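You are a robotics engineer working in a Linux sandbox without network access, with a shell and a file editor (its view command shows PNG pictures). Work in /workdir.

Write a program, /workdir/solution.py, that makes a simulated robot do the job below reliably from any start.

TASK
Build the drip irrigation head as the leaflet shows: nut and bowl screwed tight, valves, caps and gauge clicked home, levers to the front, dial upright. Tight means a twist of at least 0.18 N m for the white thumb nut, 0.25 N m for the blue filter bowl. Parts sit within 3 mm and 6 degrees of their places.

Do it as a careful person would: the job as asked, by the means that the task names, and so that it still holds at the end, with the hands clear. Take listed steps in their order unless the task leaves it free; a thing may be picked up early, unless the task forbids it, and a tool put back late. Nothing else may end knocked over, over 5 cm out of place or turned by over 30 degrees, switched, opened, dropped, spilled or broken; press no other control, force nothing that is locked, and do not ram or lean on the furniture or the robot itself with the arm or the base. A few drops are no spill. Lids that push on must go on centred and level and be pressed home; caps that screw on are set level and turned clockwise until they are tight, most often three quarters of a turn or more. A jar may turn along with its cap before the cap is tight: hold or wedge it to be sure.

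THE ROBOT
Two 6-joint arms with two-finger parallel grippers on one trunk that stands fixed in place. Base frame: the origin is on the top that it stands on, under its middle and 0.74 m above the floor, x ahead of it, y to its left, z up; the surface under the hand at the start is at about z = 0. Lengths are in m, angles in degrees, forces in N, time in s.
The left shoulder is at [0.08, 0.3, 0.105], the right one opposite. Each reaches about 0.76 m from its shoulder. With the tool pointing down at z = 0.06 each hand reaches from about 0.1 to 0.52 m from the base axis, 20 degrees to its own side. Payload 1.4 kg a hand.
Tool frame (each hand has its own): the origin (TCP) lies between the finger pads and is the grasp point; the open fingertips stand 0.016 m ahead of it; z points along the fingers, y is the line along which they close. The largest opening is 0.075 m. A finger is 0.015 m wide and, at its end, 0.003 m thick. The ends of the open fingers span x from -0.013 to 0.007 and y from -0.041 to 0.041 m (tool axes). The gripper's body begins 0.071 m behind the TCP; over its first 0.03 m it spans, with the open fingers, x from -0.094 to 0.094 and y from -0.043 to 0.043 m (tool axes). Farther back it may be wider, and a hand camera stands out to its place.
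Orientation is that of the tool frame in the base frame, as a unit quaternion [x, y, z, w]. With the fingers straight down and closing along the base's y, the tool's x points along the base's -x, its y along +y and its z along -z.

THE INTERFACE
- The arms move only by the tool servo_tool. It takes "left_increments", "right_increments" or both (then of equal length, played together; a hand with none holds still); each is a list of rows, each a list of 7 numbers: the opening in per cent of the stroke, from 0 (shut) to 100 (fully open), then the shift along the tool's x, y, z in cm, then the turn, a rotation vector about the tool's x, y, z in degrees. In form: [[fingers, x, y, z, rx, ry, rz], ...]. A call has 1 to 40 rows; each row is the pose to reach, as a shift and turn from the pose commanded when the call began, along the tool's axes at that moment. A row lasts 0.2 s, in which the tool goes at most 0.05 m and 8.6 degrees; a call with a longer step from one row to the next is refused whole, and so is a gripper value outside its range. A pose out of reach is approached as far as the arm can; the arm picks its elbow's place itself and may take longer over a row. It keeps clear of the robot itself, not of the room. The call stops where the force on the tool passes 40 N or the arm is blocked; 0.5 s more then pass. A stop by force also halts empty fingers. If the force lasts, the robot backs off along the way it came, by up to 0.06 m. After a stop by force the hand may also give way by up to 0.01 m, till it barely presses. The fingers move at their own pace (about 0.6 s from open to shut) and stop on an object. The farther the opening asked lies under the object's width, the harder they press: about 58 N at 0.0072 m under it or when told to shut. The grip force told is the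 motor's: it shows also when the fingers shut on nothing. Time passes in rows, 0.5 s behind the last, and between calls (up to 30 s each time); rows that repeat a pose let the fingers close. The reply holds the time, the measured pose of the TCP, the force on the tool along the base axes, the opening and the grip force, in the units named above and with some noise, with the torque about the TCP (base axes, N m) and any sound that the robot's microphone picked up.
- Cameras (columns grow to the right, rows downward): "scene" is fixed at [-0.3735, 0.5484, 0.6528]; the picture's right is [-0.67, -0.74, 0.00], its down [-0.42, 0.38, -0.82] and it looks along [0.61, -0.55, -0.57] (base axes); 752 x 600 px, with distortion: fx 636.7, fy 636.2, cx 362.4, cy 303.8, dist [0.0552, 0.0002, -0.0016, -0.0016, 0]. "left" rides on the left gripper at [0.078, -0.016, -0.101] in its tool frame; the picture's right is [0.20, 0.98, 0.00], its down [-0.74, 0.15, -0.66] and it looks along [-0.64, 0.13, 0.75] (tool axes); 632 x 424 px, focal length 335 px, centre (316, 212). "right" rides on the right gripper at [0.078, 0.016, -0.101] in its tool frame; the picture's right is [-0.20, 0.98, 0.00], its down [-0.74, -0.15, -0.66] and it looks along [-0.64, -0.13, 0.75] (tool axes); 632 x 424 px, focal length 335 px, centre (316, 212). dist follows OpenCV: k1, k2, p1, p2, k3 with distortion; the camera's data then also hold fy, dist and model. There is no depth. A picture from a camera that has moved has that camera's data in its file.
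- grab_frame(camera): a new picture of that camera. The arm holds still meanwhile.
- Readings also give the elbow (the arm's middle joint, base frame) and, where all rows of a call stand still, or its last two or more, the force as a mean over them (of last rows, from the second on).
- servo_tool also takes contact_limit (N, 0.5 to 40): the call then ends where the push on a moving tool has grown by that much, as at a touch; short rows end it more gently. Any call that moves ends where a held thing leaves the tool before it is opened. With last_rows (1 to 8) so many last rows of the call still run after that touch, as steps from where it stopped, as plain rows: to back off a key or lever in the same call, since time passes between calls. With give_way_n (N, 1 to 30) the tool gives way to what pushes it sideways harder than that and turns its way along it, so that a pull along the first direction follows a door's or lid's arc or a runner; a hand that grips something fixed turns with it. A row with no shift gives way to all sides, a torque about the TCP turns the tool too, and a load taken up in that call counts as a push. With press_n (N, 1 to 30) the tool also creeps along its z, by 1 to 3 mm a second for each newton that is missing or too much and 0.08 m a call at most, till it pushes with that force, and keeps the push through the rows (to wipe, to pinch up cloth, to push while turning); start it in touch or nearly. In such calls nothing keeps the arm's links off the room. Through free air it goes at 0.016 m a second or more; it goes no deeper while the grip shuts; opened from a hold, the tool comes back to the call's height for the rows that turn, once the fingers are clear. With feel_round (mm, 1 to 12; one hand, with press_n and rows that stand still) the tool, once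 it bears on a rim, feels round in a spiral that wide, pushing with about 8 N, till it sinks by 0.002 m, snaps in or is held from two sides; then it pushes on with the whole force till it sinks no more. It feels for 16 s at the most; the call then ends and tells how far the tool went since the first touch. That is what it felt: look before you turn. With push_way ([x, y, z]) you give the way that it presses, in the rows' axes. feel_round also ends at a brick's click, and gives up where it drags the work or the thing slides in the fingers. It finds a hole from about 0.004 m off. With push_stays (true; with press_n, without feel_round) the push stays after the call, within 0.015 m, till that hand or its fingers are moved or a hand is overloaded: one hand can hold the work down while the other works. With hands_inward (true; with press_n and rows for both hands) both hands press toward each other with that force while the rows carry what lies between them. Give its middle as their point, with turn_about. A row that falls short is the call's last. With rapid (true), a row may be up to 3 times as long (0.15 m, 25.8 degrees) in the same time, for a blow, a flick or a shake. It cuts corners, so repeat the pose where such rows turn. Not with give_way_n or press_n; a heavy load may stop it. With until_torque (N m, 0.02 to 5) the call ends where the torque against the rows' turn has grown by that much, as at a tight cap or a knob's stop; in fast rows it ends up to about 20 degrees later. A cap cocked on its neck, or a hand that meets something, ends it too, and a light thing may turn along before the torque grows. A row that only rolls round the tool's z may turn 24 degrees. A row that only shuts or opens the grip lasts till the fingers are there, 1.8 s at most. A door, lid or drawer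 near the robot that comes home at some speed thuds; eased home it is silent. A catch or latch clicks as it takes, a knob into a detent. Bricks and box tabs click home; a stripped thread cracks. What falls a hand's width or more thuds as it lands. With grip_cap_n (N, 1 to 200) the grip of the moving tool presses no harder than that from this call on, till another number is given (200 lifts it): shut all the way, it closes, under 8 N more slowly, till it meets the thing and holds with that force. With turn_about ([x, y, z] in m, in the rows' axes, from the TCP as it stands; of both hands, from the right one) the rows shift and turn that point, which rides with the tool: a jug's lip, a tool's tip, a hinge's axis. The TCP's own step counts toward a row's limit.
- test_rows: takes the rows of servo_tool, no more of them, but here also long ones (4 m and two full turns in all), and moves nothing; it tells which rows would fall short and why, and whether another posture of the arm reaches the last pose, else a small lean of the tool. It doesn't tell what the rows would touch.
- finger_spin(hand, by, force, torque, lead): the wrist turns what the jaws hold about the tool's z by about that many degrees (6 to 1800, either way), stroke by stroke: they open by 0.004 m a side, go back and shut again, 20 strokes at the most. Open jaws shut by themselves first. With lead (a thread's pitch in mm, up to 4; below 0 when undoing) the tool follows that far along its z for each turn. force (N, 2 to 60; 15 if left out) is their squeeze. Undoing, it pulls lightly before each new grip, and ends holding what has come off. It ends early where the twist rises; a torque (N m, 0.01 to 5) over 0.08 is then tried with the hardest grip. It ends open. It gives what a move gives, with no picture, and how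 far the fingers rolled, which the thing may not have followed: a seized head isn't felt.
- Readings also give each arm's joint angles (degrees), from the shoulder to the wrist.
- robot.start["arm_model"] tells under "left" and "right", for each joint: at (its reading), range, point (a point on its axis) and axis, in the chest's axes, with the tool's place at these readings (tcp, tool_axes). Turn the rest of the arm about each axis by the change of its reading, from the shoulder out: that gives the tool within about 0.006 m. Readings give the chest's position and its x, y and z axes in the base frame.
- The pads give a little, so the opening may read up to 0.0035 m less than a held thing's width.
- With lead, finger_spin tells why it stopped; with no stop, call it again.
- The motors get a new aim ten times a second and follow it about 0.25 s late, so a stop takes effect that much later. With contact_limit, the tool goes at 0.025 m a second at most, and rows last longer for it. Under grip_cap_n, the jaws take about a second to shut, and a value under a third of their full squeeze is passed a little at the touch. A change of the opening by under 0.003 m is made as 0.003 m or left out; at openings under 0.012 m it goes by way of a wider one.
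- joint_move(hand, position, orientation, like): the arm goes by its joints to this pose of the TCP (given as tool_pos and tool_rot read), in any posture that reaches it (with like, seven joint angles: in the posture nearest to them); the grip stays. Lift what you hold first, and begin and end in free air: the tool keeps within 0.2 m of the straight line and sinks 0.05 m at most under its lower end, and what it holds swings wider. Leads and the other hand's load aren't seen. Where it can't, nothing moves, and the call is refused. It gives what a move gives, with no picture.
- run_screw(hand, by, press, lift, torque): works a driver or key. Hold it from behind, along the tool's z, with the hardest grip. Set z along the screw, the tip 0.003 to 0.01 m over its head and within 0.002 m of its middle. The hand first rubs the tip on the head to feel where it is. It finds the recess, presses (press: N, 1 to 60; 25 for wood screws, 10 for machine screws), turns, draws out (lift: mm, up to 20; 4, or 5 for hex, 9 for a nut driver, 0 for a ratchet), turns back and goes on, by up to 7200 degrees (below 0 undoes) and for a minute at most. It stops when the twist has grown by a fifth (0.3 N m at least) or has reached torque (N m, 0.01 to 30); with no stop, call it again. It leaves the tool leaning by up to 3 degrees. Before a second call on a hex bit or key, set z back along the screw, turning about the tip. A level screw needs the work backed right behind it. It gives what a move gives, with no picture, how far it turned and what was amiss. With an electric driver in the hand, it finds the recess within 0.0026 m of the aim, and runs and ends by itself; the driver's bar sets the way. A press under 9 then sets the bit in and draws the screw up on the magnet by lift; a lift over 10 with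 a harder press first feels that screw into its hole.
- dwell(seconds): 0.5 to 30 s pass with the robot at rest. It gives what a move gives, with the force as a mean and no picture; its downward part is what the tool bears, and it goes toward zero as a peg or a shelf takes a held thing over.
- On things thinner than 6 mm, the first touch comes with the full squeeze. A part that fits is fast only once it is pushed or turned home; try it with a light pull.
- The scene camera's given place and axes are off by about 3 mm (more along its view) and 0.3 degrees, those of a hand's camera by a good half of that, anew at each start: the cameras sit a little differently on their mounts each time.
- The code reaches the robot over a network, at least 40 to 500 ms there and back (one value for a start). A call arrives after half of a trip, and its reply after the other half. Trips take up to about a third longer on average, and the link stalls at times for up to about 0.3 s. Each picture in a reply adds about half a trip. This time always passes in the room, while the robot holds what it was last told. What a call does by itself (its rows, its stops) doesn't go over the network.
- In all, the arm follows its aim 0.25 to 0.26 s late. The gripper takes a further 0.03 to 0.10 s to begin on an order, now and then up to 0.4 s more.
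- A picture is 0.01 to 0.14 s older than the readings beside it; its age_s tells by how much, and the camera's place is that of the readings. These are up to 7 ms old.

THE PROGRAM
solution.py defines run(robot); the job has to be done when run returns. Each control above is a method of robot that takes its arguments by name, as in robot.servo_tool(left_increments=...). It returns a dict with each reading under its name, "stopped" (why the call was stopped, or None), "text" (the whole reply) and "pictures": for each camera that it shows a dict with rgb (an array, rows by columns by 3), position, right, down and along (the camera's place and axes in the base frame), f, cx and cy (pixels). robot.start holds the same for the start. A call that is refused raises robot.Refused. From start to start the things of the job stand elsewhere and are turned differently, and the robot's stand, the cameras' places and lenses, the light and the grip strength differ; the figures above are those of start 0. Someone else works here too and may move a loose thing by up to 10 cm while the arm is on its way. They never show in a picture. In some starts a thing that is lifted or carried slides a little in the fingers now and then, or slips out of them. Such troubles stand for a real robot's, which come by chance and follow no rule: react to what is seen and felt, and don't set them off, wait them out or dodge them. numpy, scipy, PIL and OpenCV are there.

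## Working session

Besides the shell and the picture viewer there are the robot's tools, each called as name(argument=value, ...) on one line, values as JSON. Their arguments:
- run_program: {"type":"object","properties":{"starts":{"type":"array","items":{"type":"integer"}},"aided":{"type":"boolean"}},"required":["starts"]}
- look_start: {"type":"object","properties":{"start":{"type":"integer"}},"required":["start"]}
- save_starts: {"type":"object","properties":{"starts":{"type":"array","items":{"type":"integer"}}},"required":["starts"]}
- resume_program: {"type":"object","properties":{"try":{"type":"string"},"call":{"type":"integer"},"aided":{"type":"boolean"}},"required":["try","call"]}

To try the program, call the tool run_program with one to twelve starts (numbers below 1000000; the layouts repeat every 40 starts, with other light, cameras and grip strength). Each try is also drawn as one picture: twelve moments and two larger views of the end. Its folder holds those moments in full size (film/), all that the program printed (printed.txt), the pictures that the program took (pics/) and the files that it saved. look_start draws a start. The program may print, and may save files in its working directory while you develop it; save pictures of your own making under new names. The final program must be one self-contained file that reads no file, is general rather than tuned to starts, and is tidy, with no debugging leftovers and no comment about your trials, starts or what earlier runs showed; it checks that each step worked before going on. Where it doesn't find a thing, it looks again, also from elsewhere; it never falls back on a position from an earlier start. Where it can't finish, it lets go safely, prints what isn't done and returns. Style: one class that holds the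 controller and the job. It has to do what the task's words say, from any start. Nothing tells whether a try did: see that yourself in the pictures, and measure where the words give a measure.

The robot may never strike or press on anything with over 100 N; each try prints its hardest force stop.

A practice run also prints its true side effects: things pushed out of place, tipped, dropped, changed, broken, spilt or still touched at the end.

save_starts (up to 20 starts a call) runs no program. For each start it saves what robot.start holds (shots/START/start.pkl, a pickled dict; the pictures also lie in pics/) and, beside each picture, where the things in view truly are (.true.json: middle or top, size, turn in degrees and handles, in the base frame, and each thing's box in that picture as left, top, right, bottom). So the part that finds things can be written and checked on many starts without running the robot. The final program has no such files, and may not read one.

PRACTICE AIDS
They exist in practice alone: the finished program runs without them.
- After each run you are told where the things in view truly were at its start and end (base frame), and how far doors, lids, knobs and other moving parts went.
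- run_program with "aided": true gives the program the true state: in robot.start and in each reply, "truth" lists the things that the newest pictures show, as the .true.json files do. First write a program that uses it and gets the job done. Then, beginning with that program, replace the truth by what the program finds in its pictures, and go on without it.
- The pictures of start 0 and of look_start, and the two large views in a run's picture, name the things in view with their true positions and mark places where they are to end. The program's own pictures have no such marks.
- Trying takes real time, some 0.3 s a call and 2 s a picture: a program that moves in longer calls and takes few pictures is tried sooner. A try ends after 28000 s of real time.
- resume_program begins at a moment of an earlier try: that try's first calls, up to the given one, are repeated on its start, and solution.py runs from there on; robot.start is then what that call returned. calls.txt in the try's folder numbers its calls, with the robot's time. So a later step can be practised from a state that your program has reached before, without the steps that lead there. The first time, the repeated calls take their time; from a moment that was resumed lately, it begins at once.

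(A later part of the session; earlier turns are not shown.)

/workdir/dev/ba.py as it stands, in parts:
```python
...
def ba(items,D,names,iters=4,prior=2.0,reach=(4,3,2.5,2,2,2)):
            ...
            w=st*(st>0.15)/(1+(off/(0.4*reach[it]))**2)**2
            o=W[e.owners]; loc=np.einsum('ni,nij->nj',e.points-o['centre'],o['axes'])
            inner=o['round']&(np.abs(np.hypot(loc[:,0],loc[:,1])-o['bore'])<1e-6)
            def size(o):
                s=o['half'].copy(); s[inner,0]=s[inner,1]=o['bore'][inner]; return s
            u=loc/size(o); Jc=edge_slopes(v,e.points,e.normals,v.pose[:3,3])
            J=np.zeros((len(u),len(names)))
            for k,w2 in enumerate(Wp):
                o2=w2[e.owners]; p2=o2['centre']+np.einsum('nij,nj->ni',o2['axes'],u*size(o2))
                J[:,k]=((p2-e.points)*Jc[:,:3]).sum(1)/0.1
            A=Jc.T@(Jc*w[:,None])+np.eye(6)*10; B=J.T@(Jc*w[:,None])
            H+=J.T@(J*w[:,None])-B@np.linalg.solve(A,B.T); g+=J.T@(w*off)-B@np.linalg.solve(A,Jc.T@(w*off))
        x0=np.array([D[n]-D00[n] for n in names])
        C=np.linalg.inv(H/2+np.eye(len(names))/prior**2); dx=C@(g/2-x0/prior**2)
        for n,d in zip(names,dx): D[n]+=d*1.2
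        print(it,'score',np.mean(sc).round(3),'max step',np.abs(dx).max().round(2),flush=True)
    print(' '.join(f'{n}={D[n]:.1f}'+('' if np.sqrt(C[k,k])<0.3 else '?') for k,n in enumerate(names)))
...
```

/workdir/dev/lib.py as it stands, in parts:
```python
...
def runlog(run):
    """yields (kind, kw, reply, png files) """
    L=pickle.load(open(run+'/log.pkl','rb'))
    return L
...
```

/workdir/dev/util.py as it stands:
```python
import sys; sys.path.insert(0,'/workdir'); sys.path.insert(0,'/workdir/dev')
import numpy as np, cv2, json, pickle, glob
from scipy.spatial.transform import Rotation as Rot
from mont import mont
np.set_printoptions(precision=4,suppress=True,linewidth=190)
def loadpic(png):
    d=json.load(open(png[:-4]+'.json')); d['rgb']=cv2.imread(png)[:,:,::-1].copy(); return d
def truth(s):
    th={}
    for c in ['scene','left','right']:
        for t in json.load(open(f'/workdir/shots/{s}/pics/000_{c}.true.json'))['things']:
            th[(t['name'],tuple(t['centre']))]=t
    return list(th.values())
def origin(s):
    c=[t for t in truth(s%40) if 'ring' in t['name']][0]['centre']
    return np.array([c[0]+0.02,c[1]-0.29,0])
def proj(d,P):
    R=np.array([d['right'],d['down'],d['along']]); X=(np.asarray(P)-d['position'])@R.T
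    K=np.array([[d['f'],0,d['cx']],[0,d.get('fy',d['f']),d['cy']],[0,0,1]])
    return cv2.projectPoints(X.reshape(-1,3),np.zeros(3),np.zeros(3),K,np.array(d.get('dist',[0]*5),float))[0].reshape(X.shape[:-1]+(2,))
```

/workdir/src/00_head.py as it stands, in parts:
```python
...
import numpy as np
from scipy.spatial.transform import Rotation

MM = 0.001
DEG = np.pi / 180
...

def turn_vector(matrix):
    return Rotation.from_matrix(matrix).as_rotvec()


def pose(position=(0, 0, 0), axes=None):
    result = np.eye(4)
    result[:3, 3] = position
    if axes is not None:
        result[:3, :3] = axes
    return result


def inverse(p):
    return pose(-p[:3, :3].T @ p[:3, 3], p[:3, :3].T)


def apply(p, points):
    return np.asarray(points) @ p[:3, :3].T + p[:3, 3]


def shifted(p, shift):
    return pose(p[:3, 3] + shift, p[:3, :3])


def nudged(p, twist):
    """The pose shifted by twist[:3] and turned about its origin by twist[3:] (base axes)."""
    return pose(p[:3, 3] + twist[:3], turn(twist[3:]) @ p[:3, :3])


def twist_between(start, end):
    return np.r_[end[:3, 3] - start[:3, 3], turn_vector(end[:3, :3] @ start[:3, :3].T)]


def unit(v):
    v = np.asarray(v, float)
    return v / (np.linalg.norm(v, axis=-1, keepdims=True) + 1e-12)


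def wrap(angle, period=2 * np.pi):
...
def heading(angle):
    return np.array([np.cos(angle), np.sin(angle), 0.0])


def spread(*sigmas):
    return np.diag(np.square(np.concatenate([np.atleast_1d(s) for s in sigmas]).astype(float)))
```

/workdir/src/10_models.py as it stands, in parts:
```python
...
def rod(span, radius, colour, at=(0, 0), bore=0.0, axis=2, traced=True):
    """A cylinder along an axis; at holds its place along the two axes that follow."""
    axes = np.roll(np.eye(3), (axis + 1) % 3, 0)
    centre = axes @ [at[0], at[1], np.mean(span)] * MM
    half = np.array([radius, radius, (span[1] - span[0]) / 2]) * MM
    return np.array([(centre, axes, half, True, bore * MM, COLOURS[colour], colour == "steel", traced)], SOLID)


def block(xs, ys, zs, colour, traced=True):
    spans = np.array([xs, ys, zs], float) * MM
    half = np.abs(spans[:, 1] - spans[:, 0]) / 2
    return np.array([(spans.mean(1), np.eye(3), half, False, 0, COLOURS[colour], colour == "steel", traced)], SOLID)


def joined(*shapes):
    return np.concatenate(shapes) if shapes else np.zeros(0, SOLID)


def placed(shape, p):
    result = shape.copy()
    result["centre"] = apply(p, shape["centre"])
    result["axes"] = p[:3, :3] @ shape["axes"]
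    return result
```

View /workdir/v/b.png

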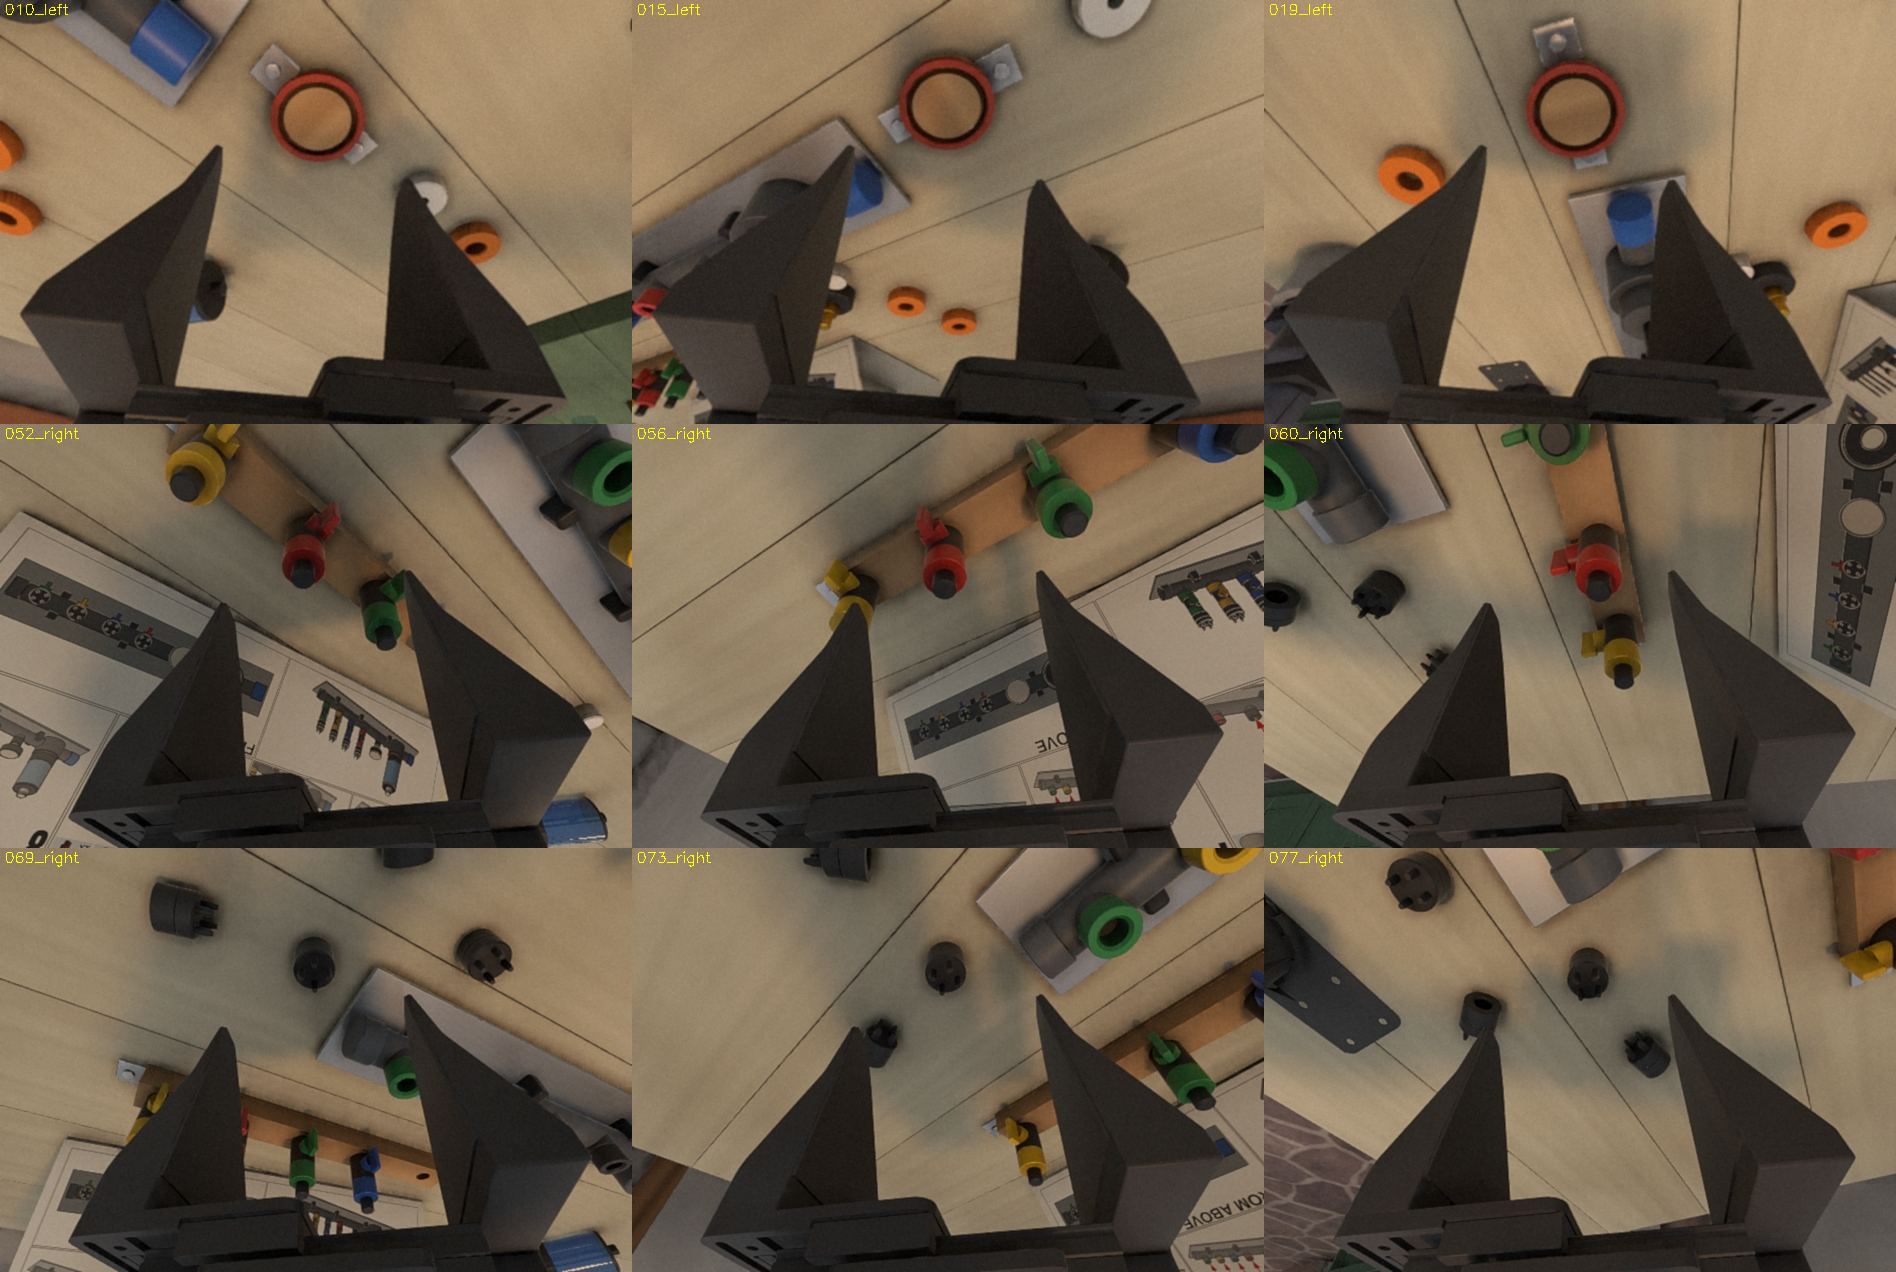

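```bash
cd /workdir && cat > dev/t.py <<'E'
import os; os.environ['OMP_NUM_THREADS']='1'
from lib import *
from scipy.optimize import least_squares
L=runlog('runs/006_start0')
print({k:v for k,v in L[8][2].items() if k not in('text','truth')})
print([x[2]['pictures'] for x in L if x[0]=='grab_frame'][0])
def about(k,a):
    c,s=np.cos(a),np.sin(a); R=np.zeros(np.shape(a)+(3,3)); i,j=(k+1)%3,(k+2)%3
    R[...,k,k]=1;R[...,i,i]=R[...,j,j]=c;R[...,j,i]=s;R[...,i,j]=-s;return R
data=[]
for run in glob.glob('runs/00[5-8]*'):
    for n,kw,r in runlog(run):
        if 't' in r:
            for h,sg in (('left',-1),('right',1)):
                q=np.radians(np.array(r[h+'_joint angles'])[[0,1,3,4,5,6]]-[0,0,0,0,90,0])*[sg,1,1,1,sg,sg]
                data.append((q,np.array(r[h+'_tool_pos'])-[0,-0.3*sg,0],Rot.from_quat(r[h+'_tool_rot']).as_matrix()))
Q,P,RR=map(np.array,zip(*data))
def res(x):
    links=[(x[0],0,0),(0,0,x[1]),(x[2],0,x[3]),(x[9],0,x[4]),(0,0,0),(x[5],x[10],x[6])]
    p=np.array([x[7],0,x[8]]);R=np.eye(3)
    for j,k in enumerate((2,1,1,1,0,2)):
        R=R@about(k,Q[:,j]);p=p+R@links[j]
    return np.c_[(p-P)*1000,Rot.from_matrix(R@RR.transpose(0,2,1)).as_rotvec()*57.3]
s=least_squares(lambda x:res(x)[:,:3].ravel(),[.02,.264,-.06,.245,.074,.044,.1664,.06,.105,0,0])
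print(s.x*1000,res(s.x).std(0),res(s.x).mean(0))
for s in range(40):
    d=pickle.load(open(f'shots/{s}/start.pkl','rb'))
    if s%8==0: print(d['chest position'],d['arm_model']['left']['point'][:2],d['arm_model']['right']['point'][:2],d['left_tool_pos'],d['right_tool_pos'])
E
python3 dev/t.py
```

```text
{'stopped': None, 'taken': '', 'pictures': {'left': {'position': array([0.0983, 0.2551, 0.2711]), 'right': array([ 0.3757,  0.9267, -0.0008]), 'down': array([ 0.589 , -0.2382,  0.7723]), 'along': array([ 0.7154, -0.2906, -0.6354]), 'f': 335.1, 'cx': 316.0, 'cy': 212.0, 'age_s': 0.038}}}
{'left': {'position': array([0.2258, 0.0425, 0.3177]), 'right': array([-0.8726,  0.4878, -0.0267]), 'down': array([0.4396, 0.8079, 0.3923]), 'along': array([ 0.2129,  0.3306, -0.9195]), 'f': 335.1, 'cx': 316.0, 'cy': 212.0, 'age_s': 0.035}}
[ 20.0916 263.9894 -60.0382 245.0178  74.0067  43.9772 166.2636  59.982  105.0065   0.1158  -0.0067] [0.1989 0.1928 0.2177 0.0585 0.0597 0.0596] [-0.      0.0014  0.      0.0005 -0.0048  0.0004]
[0.0001, -0.0, 0.1049] [[0.06, 0.3, -0.0409], [0.08, 0.2998, 0.0]] [[0.06, -0.3, -0.0409], [0.08, -0.2998, 0.0]] [0.3974, 0.2944, 0.1138] [0.3983, -0.2952, 0.1221]
[-0.0, -0.0, 0.1051] [[0.06, 0.3, -0.0409], [0.08, 0.2998, 0.0]] [[0.06, -0.3, -0.0409], [0.08, -0.2998, 0.0]] [0.3973, 0.2949, 0.1142] [0.3987, -0.2943, 0.1219]
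[-0.0001, 0.0001, 0.1049] [[0.06, 0.3, -0.0409], [0.08, 0.2998, 0.0]] [[0.06, -0.3, -0.0409], [0.08, -0.2998, 0.0]] [0.3975, 0.2937, 0.1146] [0.397, -0.2946, 0.1225]
[-0.0, 0.0, 0.105] [[0.06, 0.3, -0.0409], [0.08, 0.2998, 0.0]] [[0.06, -0.3, -0.0409], [0.08, -0.2998, 0.0]] [0.3988, 0.2941, 0.1363] [0.3975, -0.2947, 0.1322]
[-0.0001, -0.0001, 0.1049] [[0.06, 0.3, -0.0409], [0.08, 0.2998, 0.0]] [[0.06, -0.3, -0.0409], [0.072, -0.316, 0.0]] [0.3973, 0.2946, 0.1145] [0.1856, -0.5276, 0.122]
```

```bash
cd /workdir && python3 - <<'E'
import cv2,numpy as np
ims=[]
for s,box in ((0,(320,10,560,250)),(17,None),(10,None),(22,None)):
    im=cv2.imread(f'shots/{s}/pics/000_scene.png'); ims.append(im)
h=min(i.shape[0] for i in ims); w=min(i.shape[1] for i in ims)
print([i.shape for i in ims])
cv2.imwrite('v/a.png',np.vstack([np.hstack([i[:h,:w] for i in ims[:2]]),np.hstack([i[:h,:w] for i in ims[2:]])]))
E
```

```text
[(600, 752, 3), (600, 752, 3), (600, 752, 3), (600, 752, 3)]
```

View /workdir/v/a.png

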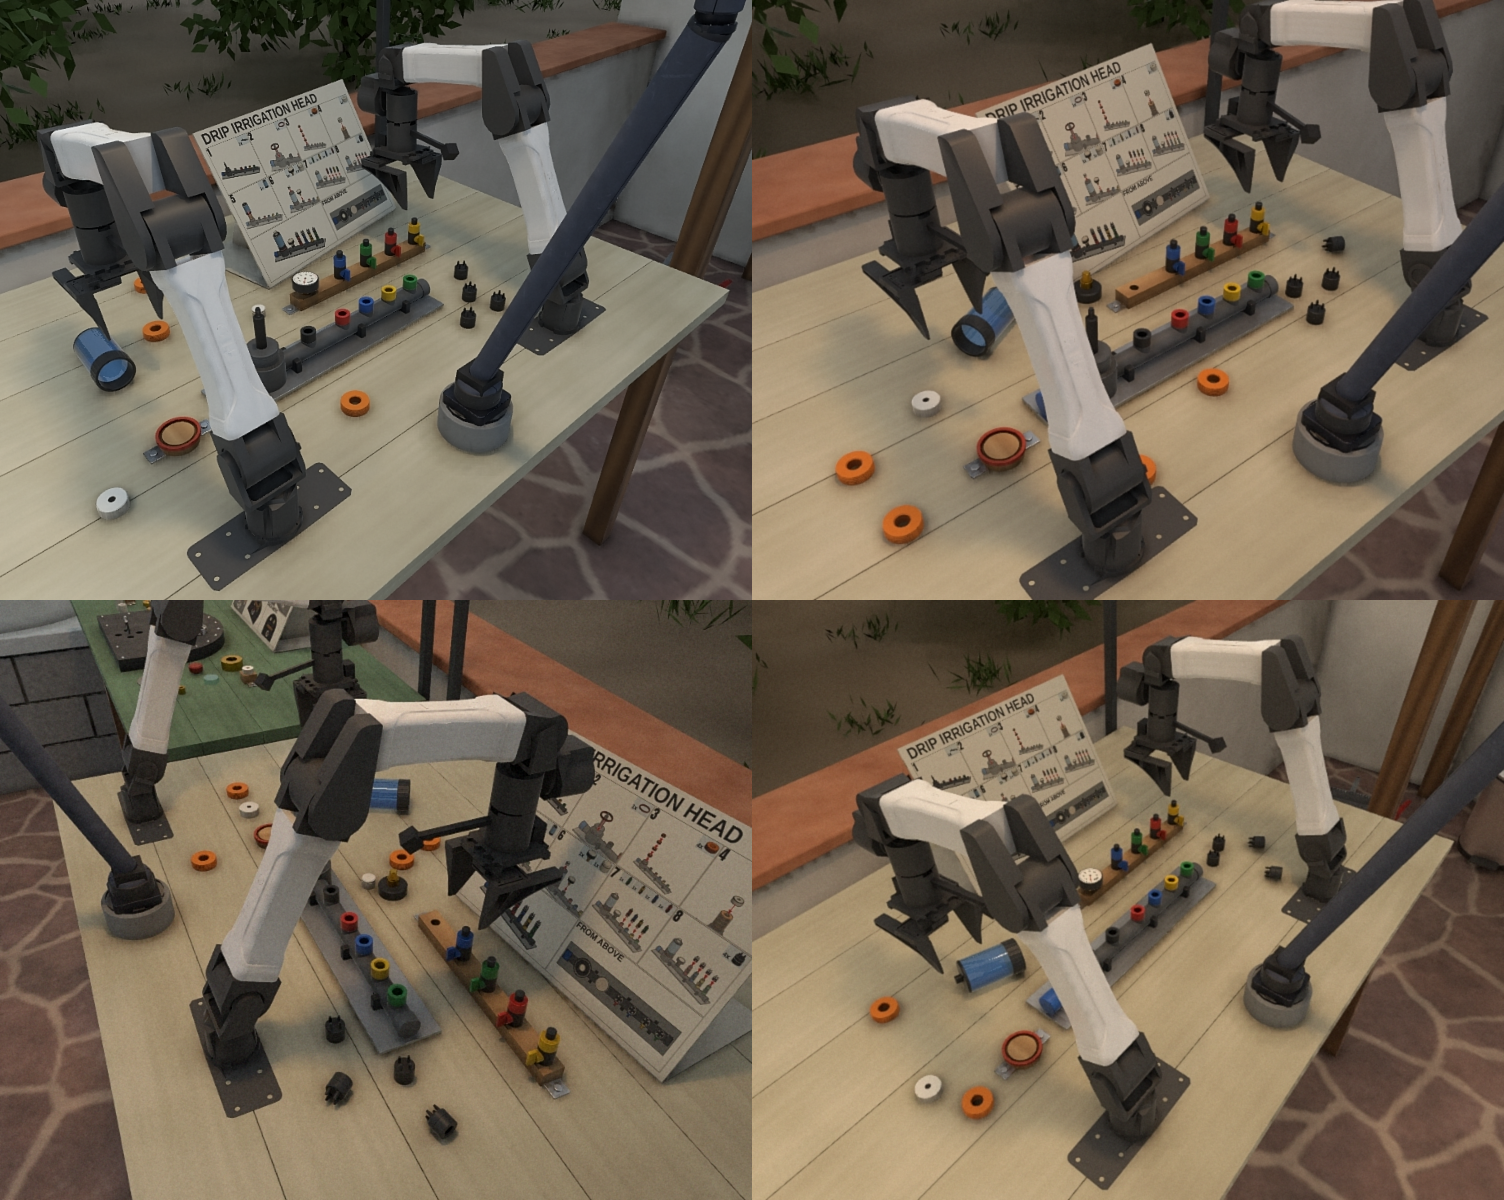

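```bash
cd /workdir
python3 - <<'E'
s=open('src/00_head.py').read()
s=s.replace('''def turn_vector(matrix):
    return Rotation.from_matrix(matrix).as_rotvec()


def pose(position=(0, 0, 0), axes=None):
    result = np.eye(4)
    result[:3, 3] = position
    if axes is not None:
        result[:3, :3] = axes
    return result


def inverse(p):
    return pose(-p[:3, :3].T @ p[:3, 3], p[:3, :3].T)
''','''def about(axis, angle):
    """Rotation matrices about the axis of that number."""
    result = np.zeros(np.shape(angle) + (3, 3))
    i, j = (axis + 1) % 3, (axis + 2) % 3
    result[..., axis, axis] = 1
    result[..., i, i] = result[..., j, j] = np.cos(angle)
    result[..., j, i] = np.sin(angle)
    result[..., i, j] = -result[..., j, i]
    return result


def turn_vector(matrix):
    return Rotation.from_matrix(matrix.reshape(-1, 3, 3)).as_rotvec().reshape(matrix.shape[:-1])


def pose(position=(0, 0, 0), axes=np.eye(3)):
    result = np.zeros(np.broadcast_shapes(np.shape(position)[:-1], np.shape(axes)[:-2]) + (4, 4))
    result[..., :3, :3], result[..., :3, 3], result[..., 3, 3] = axes, position, 1
    return result


def inverse(p):
    back = np.swapaxes(p[..., :3, :3], -1, -2)
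    return pose(-(back @ p[..., :3, 3:])[..., 0], back)
''')
s=s.replace('''    return np.asarray(points) @ p[:3, :3].T + p[:3, 3]


def shifted(p, shift):
    return pose(p[:3, 3] + shift, p[:3, :3])
''','''    if p.ndim == 2:
        return np.asarray(points) @ p[:3, :3].T + p[:3, 3]
    return np.asarray(points) @ np.swapaxes(p[..., :3, :3], -1, -2) + p[..., None, :3, 3]


def shifted(p, shift):
    return pose(p[..., :3, 3] + shift, p[..., :3, :3])
''')
s=s.replace('''def twist_between(start, end):
    return np.r_[end[:3, 3] - start[:3, 3], turn_vector(end[:3, :3] @ start[:3, :3].T)]
''','''def twist_between(start, end):
    turned = turn_vector(end[..., :3, :3] @ np.swapaxes(start[..., :3, :3], -1, -2))
    return np.concatenate([end[..., :3, 3] - start[..., :3, 3], turned], -1)


def motion(pivot, twist):
    """The change of frame that a twist about the pivot makes."""
    return nudged(pose(pivot), twist) @ pose(-np.asarray(pivot))
''')
s=s.replace('''def unit(v):
    v = np.asarray(v, float)
    return v / (np.linalg.norm(v, axis=-1, keepdims=True) + 1e-12)
''','''def length(v):
    return np.linalg.norm(v, axis=-1)


def unit(v):
    v = np.asarray(v, float)
    return v / (length(v)[..., None] + 1e-12)


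def angle_between(a, b):
    return np.arctan2(length(np.cross(a, b)), (np.asarray(a) * b).sum(-1))
''')
s=s.replace('''    return np.array([np.cos(angle), np.sin(angle), 0.0])
''','''    return about(2, angle)[..., 0]
''')
open('src/00_head.py','w').write(s)
E
cat >> src/10_models.py <<'E'


def beam(start, end, radius, colour="black"):
    """A cylinder between two points that are given in metres."""
    way = unit(end - start)
    across = unit(np.cross(way, [0.6, 0.48, 0.64]))
    shape = rod((0, length(end - start) / MM), radius, colour, traced=False)
    return placed(shape, pose(start, np.c_[across, np.cross(way, across), way]))


def distance_to(solids, points, limit=0.09):
    """Distance from each point to the nearest solid, told exactly up to the limit."""
    result = np.full(len(points), limit)
    if not len(points):
        return result
    extent = np.einsum("nij,nj->ni", np.abs(solids["axes"]), solids["half"]) + limit
    low, high = solids["centre"] - extent, solids["centre"] + extent
    x, y, z = np.ascontiguousarray(points.T)
    for k in np.nonzero(((low < points.max(0)) & (high > points.min(0))).all(1))[0]:
        near = np.nonzero((z < high[k, 2]) & (x > low[k, 0]) & (x < high[k, 0]) & (y > low[k, 1]) & (y < high[k, 1]))[0]
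        local = np.abs((points[near] - solids["centre"][k]) @ solids["axes"][k])
        if solids["round"][k]:
            local[:, 0], local[:, 1] = np.hypot(local[:, 0], local[:, 1]), 0
        beyond = local - solids["half"][k]
        result[near] = np.minimum(result[near], length(np.maximum(beyond, 0)) + np.minimum(beyond.max(1), 0))
    return result


# The manifold's middle is the origin of the fixtures, and the middle of its foot that of a part.
FILTER_Y, GAUGE_Y = 135, 50
SOCKET_Y = {"red": -20, "blue": -72, "yellow": -124, "green": -176}
SHOULDER_Z, NECK_Z, SPINDLE_Z, SOCKET_Z = 49, 70, 140, 57
RACK_HOLES = np.array([[130, y, 8] for y in (-45, -125, -190, -255, -320)]) * MM
RING_STAND = np.array([-20, 290, 12]) * MM
FIXTURES = joined(
    block((-43.9, 43.9), (-219.3, 219.3), (0, 7.7), "steel"),
    rod((-196.9, 190.8), 13.7, "grey", (24.4, 0), axis=1),
    rod((190.8, 215.4), 16.2, "blue", (24.4, 0), axis=1),
    rod((-213.5, -196.9), 16, "grey", (24.4, 0), axis=1),
    rod((7.7, SHOULDER_Z), 32, "grey", (0, FILTER_Y)),
    rod((SHOULDER_Z, NECK_Z), 24.3, "grey", (0, FILTER_Y)),
    rod((NECK_Z, 125), 7.7, "black", (0, FILTER_Y)),
    rod((125, SPINDLE_Z), 3.7, "black", (0, FILTER_Y)),
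    rod((30, SOCKET_Z), 11.9, "grey", (0, GAUGE_Y), 6.5),
    *[rod((30, SOCKET_Z), 12.4, colour, (0, y), 6.5) for colour, y in SOCKET_Y.items()],
    *[block((13 * side, 22.8 * side), (y - 5.1, y + 5.1), (7.7, 29.2), "black")
      for side in (-1, 1) for y in (87.1, -46, -150)],
    block((114.1, 145.9), (-341.4, -20.1), (0, 21.7), "wood"),
    block((118.7, 141.3), (-20.1, 1.5), (0, 3.1), "steel"),
    block((118.7, 141.3), (-363, -341.4), (0, 3.1), "steel"),
    rod((0, 9.7), 26.4, "wood", (-20, 290)),
    rod((9.7, 16.4), 21.2, "wood", (-20, 290)),
    block((-31.3, -8.7), (242.5, 337.5), (0, 3.1), "steel"))


def part_kind(name, shape, width, grip, free, turns=0):
    """A kind of part: its width and height where it is gripped, and the span of height open to the
    fingertips. It looks the same in so many turns about its axis (0 for any)."""
    top = (shape["centre"][:, 2] + (np.abs(shape["axes"][:, 2]) * shape["half"]).sum(1)).max()
    return SimpleNamespace(name=name, shape=shape, width=width * MM, grip=grip * MM, free=np.array(free) * MM,
                           turns=turns, height=top)


def valve_kind(colour):
    shape = joined(rod((0, 14.3), 6, "black"), rod((14.3, 39.9), 11.2, "black"), rod((39.9, 55.2), 11.3, colour),
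                   rod((55.2, 68), 5.5, "black"), rod((-16.6, -5), 7.4, colour, (0, 26.2), axis=0),
                   block((-26.4, -16.6), (-2.1, 2.1), (16.5, 38.2), colour))
    return part_kind(colour + " valve", shape, 23, 47, (39, 90), turns=1)


RING = part_kind("ring", rod((0, 6), 29.4, "rubber", bore=24.8), 59, 4, (-3, 6))
PACK = part_kind("pack", rod((0, 14), 20.6, "orange", bore=8.5), 42, 8, (0, 14))
NUT = part_kind("nut", rod((0, 14.6), 17.9, "white", bore=3.9), 36, 8, (0, 15))
CAP = part_kind("cap", rod((0, 16.8), 11.3, "white"), 23, 9, (0, 18))
BOWL = part_kind("bowl", joined(rod((0, 20), 29.5, "black", bore=25), rod((20, 97), 27, "bowl", bore=25),
                                rod((97, 101), 27, "black"), rod((101, 111), 6, "black")), 54, 72, (0, 111))
GAUGE = part_kind("gauge", joined(rod((0, 13.5), 6, "brass"), rod((13.5, 27.8), 8.5, "brass"),
                                  rod((27.8, 43.5), 23.5, "black"), rod((43.5, 44), 22, "white")),
                  48, 35, (14, 44), turns=1)
HEAD = part_kind("head", joined(rod((0, 13), 12.7, "black", bore=6.5), rod((13, 21.2), 12.7, "black"),
                                *[rod((21.2, 32), 2, "black", (x, y)) for x in (-5.5, 5.5) for y in (-5.5, 5.5)]),
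                 26, 11, (0, 32), turns=4)
VALVES = {colour: valve_kind(colour) for colour in SOCKET_Y}
E
cat > src/30_arm.py <<'E'


# ---------------------------------------------------------------- the arms

JOINT_AXES = (2, 1, 1, 1, 0, 2)
LINKS = np.array([[20, 0, 0], [0, 0, 264], [-60, 0, 245], [0, 0, 74], [0, 0, 0], [44, 0, 166.3]]) * MM
LOWEST = np.array([-120, -80, 14, -87, -85, -117]) * DEG
HIGHEST = np.array([120, 110, 172, 87, 85, 117]) * DEG
STIFFNESS = np.array([80, 80, 80, 10, 10, 10.0])
FRICTION = np.array([0.45, 0.7, 0.85, 0.65, 0.6, 0.55]) * DEG
BACKLASH = 0.15 * DEG
STROKE = 0.075
PADS = np.array([0, 0, 10]) * MM

# How far the truth may lie from the readings: the joints' zeros, sag, play and scale, then the places of
# the arm's foot and of its camera. What they leave unexplained changes from posture to posture.
ERROR_SPREAD = np.r_[np.array([1.2, 1.5, 1.5, 2.5, 2.5, 3]) * DEG, np.array([0.01, 0.1, 0.1, 0.4, 0.4, 0.4]) * DEG,
                     np.full(6, 0.15 * DEG), np.full(6, 0.002), np.array([8, 8, 4]) * MM, np.array([0.7, 0.7, 1]) * DEG,
                     np.full(3, 1.7 * MM), np.full(3, 0.2 * DEG)]
UNEXPLAINED = spread([0.5 * MM] * 3, [0.12 * DEG] * 3)


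def forward(base, q):
    """Tool poses for the joint angles, with a point on each joint's axis and its direction."""
    point, axes, points, ways = np.broadcast_to(base, q.shape[:-1] + (3,)), np.eye(3), [], []
    for joint, axis in enumerate(JOINT_AXES):
        axes = axes @ about(axis, q[..., joint])
        points.append(point)
        ways.append(axes[..., axis])
        point = point + axes @ LINKS[joint]
    return pose(point, axes), np.stack(points, -2), np.stack(ways, -2)


def backward(base, tool):
    """Joint angles for tool poses, elbow up. A pose out of reach gives a stretched arm."""
    axes = tool[..., :3, :3]
    wrist = tool[..., :3, 3] - axes @ LINKS[5] - base
    yaw = np.arctan2(wrist[..., 1], wrist[..., 0])
    local = about(2, -yaw) @ axes
    pitch = np.arctan2(local[..., 0, 2], local[..., 2, 2]) % (2 * np.pi)
    out = length(wrist[..., :2]) - LINKS[0, 0] - LINKS[3, 2] * np.sin(pitch)
    up = wrist[..., 2] - LINKS[3, 2] * np.cos(pitch)
    upper, fore = length(LINKS[1:3])
    bend = np.arccos(np.clip((out ** 2 + up ** 2 - upper ** 2 - fore ** 2) / (2 * upper * fore), -1, 1))
    shoulder = np.arctan2(out, up) - np.arctan2(fore * np.sin(bend), upper + fore * np.cos(bend))
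    elbow = bend - np.arctan2(LINKS[2, 0], LINKS[2, 2])
    return np.stack([yaw, shoulder, elbow, pitch - shoulder - elbow, -np.arcsin(np.clip(local[..., 1, 2], -1, 1)),
                     np.arctan2(local[..., 1, 0], local[..., 1, 1])], -1)


def jacobian(base, q, pivot=None):
    """Twist about the pivot, or about the tool, that a turn of each joint makes."""
    tool, points, ways = forward(base, q)
    pivot = tool[..., :3, 3] if pivot is None else pivot
    return np.swapaxes(np.concatenate([np.cross(ways, pivot[..., None, :] - points), ways], -1), -1, -2)


def room_in_joints(q):
    """Angle that is left to the nearest end of a joint's range."""
    return np.minimum(q - LOWEST, HIGHEST - q).min(-1) - np.maximum(35 * DEG - q[..., 2], 0)


def error_causes(q, play):
    """What each joint's error grows with: nothing, its load, its last way of turning and its angle."""
    tool, points, ways = forward(np.zeros(3), q)
    centres = np.stack([points[..., 1, :], points[..., 1:3, :].mean(-2), points[..., 2:4, :].mean(-2),
                        points[..., 3, :], points[..., 4, :], points[..., 5, :] + 0.07 * tool[..., :3, 2]], -2)
    masses = np.array([0, 1.5, 1.0, 0.45, 0.4, 0.7])[:, None]
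    beyond = np.cumsum((masses * centres)[..., ::-1, :], -2)[..., ::-1, :] - np.cumsum(masses[::-1], 0)[::-1] * points
    load = (np.cross(beyond, -9.81 * Z) * ways).sum(-1)
    return np.stack([np.ones_like(q), load, play + 0 * q, q - np.array([0, 30, 90, 50, 0, 0]) * DEG], -2)


def true_angles(errors, q, play):
    return q + (errors[:24].reshape(4, 6) * error_causes(q, play)).sum(-2)


def camera_model(arm, q, play, pivot):
    """Camera poses by the arm's error model, and the twist about the pivot that each error adds."""
    angles = true_angles(arm.errors, q, play)
    tool = motion(arm.base, arm.errors[24:30]) @ forward(arm.base, angles)[0]
    camera = tool @ nudged(arm.mount, arm.errors[30:])
    by_joint = jacobian(arm.base, angles, pivot)[..., None, :] * error_causes(q, play)[..., None, :, :]
    slopes = [by_joint.reshape(q.shape[:-1] + (6, 24))]
    for origin, axes in ((arm.base, np.eye(3) + 0 * tool[..., :3, :3]), (camera[..., :3, 3], tool[..., :3, :3])):
        swing = np.cross(axes, (pivot - origin)[..., None], axis=-2)
        slopes += [np.concatenate([axes, 0 * axes], -2), np.concatenate([swing, axes], -2)]
    return camera, np.concatenate(slopes, -1)


def calibrate(arm):
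    """Fits the arm's error model to all that its camera has seen of the fixtures."""
    q, play, pivot, guess, information, pull = (np.array(column) for column in zip(*arm.sightings))
    blur = np.linalg.inv(np.eye(6) + information @ UNEXPLAINED)
    weight, prior = blur @ information, np.diag(ERROR_SPREAD ** -2.0)
    for _ in range(3):
        camera, slopes = camera_model(arm, q, play, pivot)
        drift = twist_between(pose(pivot), camera @ inverse(guess) @ pose(pivot))
        left = pull - np.einsum("nij,nj->ni", information, drift)
        force = np.einsum("nij,nj->ni", blur, left)
        strain = np.einsum("ni,nij,nj->n", force, np.linalg.pinv(weight, 1e-9), force)
        trust = 1 / (1 + strain / 30) if len(q) > 3 else np.ones(len(q))
        trust[-1] = max(trust[-1], 0.3)
        arm.doubt = np.linalg.inv(prior + np.einsum("n,nia,nij,njb->ab", trust, slopes, weight, slopes, optimize=True))
        step = arm.doubt @ (np.einsum("n,nia,ni->a", trust, slopes, force) - prior @ arm.errors)
        arm.errors = arm.errors + step
    rest = np.linalg.solve(information[-1] + np.linalg.inv(UNEXPLAINED), left[-1] - information[-1] @ slopes[-1] @ step)
    arm.local = SimpleNamespace(q=q[-1], pivot=pivot[-1], twist=rest)


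def hand_balls(gap, side):
    """Balls (x, y, z and radius, in the tool frame) that cover the fingers, the gripper and its camera."""
    finger = [(x, y, z, r) for z, y, r, xs in ((14.5, 1.5, 1.5, (-5, 0, 5.5)), (7, 2, 2.5, (-10, -3, 4.5)),
                                              (-4, 3, 3.5, (-17, -7, 3.5)), (-18, 4.5, 5, (-26, -12, 2)),
                                              (-34, 7.5, 8, (-36, -18, -1)), (-52, 11, 11.5, (-48, -26, -4)))
              for x in xs]
    balls = [(x, sign * (y + gap / 2 / MM), z, r) for x, y, z, r in finger for sign in (-1, 1)]
    balls += [(x, y, -82, 16) for x in (-79, -47, -14) for y in (-28, 0, 28)]
    balls += [(-44, 0, z, 36) for z in (-110, -140)]
    balls += [(80, -16 * side, -104, 21), (48, -11 * side, -108, 12), (20, -6 * side, -108, 12)]
    return np.array(balls) * MM


def link_balls(points):
    """Centres and radii of balls that cover the arm from its upper link to its wrist."""
    shares = ((1, 0.7, 42), (2, 0, 52), (2, 0.33, 45), (2, 0.66, 40), (3, 0, 46), (4, 0, 58))
    centres = [points[..., k, :] + share * (points[..., k + 1, :] - points[..., k, :]) for k, share, _ in shares]
    return np.stack(centres, -2), np.array([radius for _, _, radius in shares]) * MM


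def hull_planes(points):
    planes = ConvexHull(np.array(points) * MM).equations
    return planes[np.unique(planes.round(4), axis=0, return_index=True)[1]]


def hand_screens(tool, gap):
    """The fingers and their carriage as convex sets of planes: what they hide from the hand's camera."""
    levels = ((17.5, (-8, 9), 4.5), (-12, (-31, 9), 9), (-55, (-62, 9), 26), (-72, (-62, 9), 28))
    screens = [hull_planes([(x, y, z) for x in (-95, 8) for y in (-75, 75) for z in (-61, -92)])]
    for sign in (-1, 1):
        for section in (levels[:2], levels[1:]):
            screens.append(hull_planes([(x, sign * (gap / 2 / MM + y), z)
                                        for z, xs, thick in section for x in xs for y in (-1.5, thick)]))
    return [planes @ inverse(tool) for planes in screens]
E
sed -i 's/^from scipy.spatial.transform import Rotation/from scipy.spatial import ConvexHull\nfrom scipy.spatial.transform import Rotation/' src/00_head.py
cat > dev/t.py <<'E'
import os; os.environ['OMP_NUM_THREADS']='1'
from lib import *
rng=np.random.default_rng(0)
q=rng.uniform(LOWEST*0.5+HIGHEST*0.0,HIGHEST*0.7,(5,6)); q[:,1]=0.3;q[:,2]=1.5
b=np.array([.06,.3,.105])
print(np.abs(backward(b,forward(b,q)[0])-q).max())
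arm=SimpleNamespace(base=b,errors=np.zeros(36),mount=pose([.078,0,-.1],about(1,-.7)))
pv=rng.normal(0,.2,(5,3)); play=rng.normal(0,1,(5,6))
c,S=camera_model(arm,q,play,pv)
for k in range(36):
    arm.errors=np.eye(36)[k]*1e-6
    c2,_=camera_model(arm,q,play,pv)
    d=twist_between(pose(pv),c2@inverse(c)@pose(pv))/1e-6
    assert np.abs(d-S[:,:,k]).max()<1e-3,(k,d,S[:,:,k])
print('ok',error_causes(q,play)[:,1])
E
python3 dev/t.py
```

```text
4.440892098500626e-16
ok [[ 0.      8.6199  6.0942  1.0218  0.1495 -0.    ]
 [ 0.      8.0476  5.522   0.4496 -0.2892  0.    ]
 [ 0.      8.7083  6.1826  1.1103  0.0715  0.    ]
 [ 0.      8.7727  6.247   1.1747  0.0628 -0.    ]
 [ 0.      7.976   5.4503  0.378  -0.2106 -0.    ]]
```

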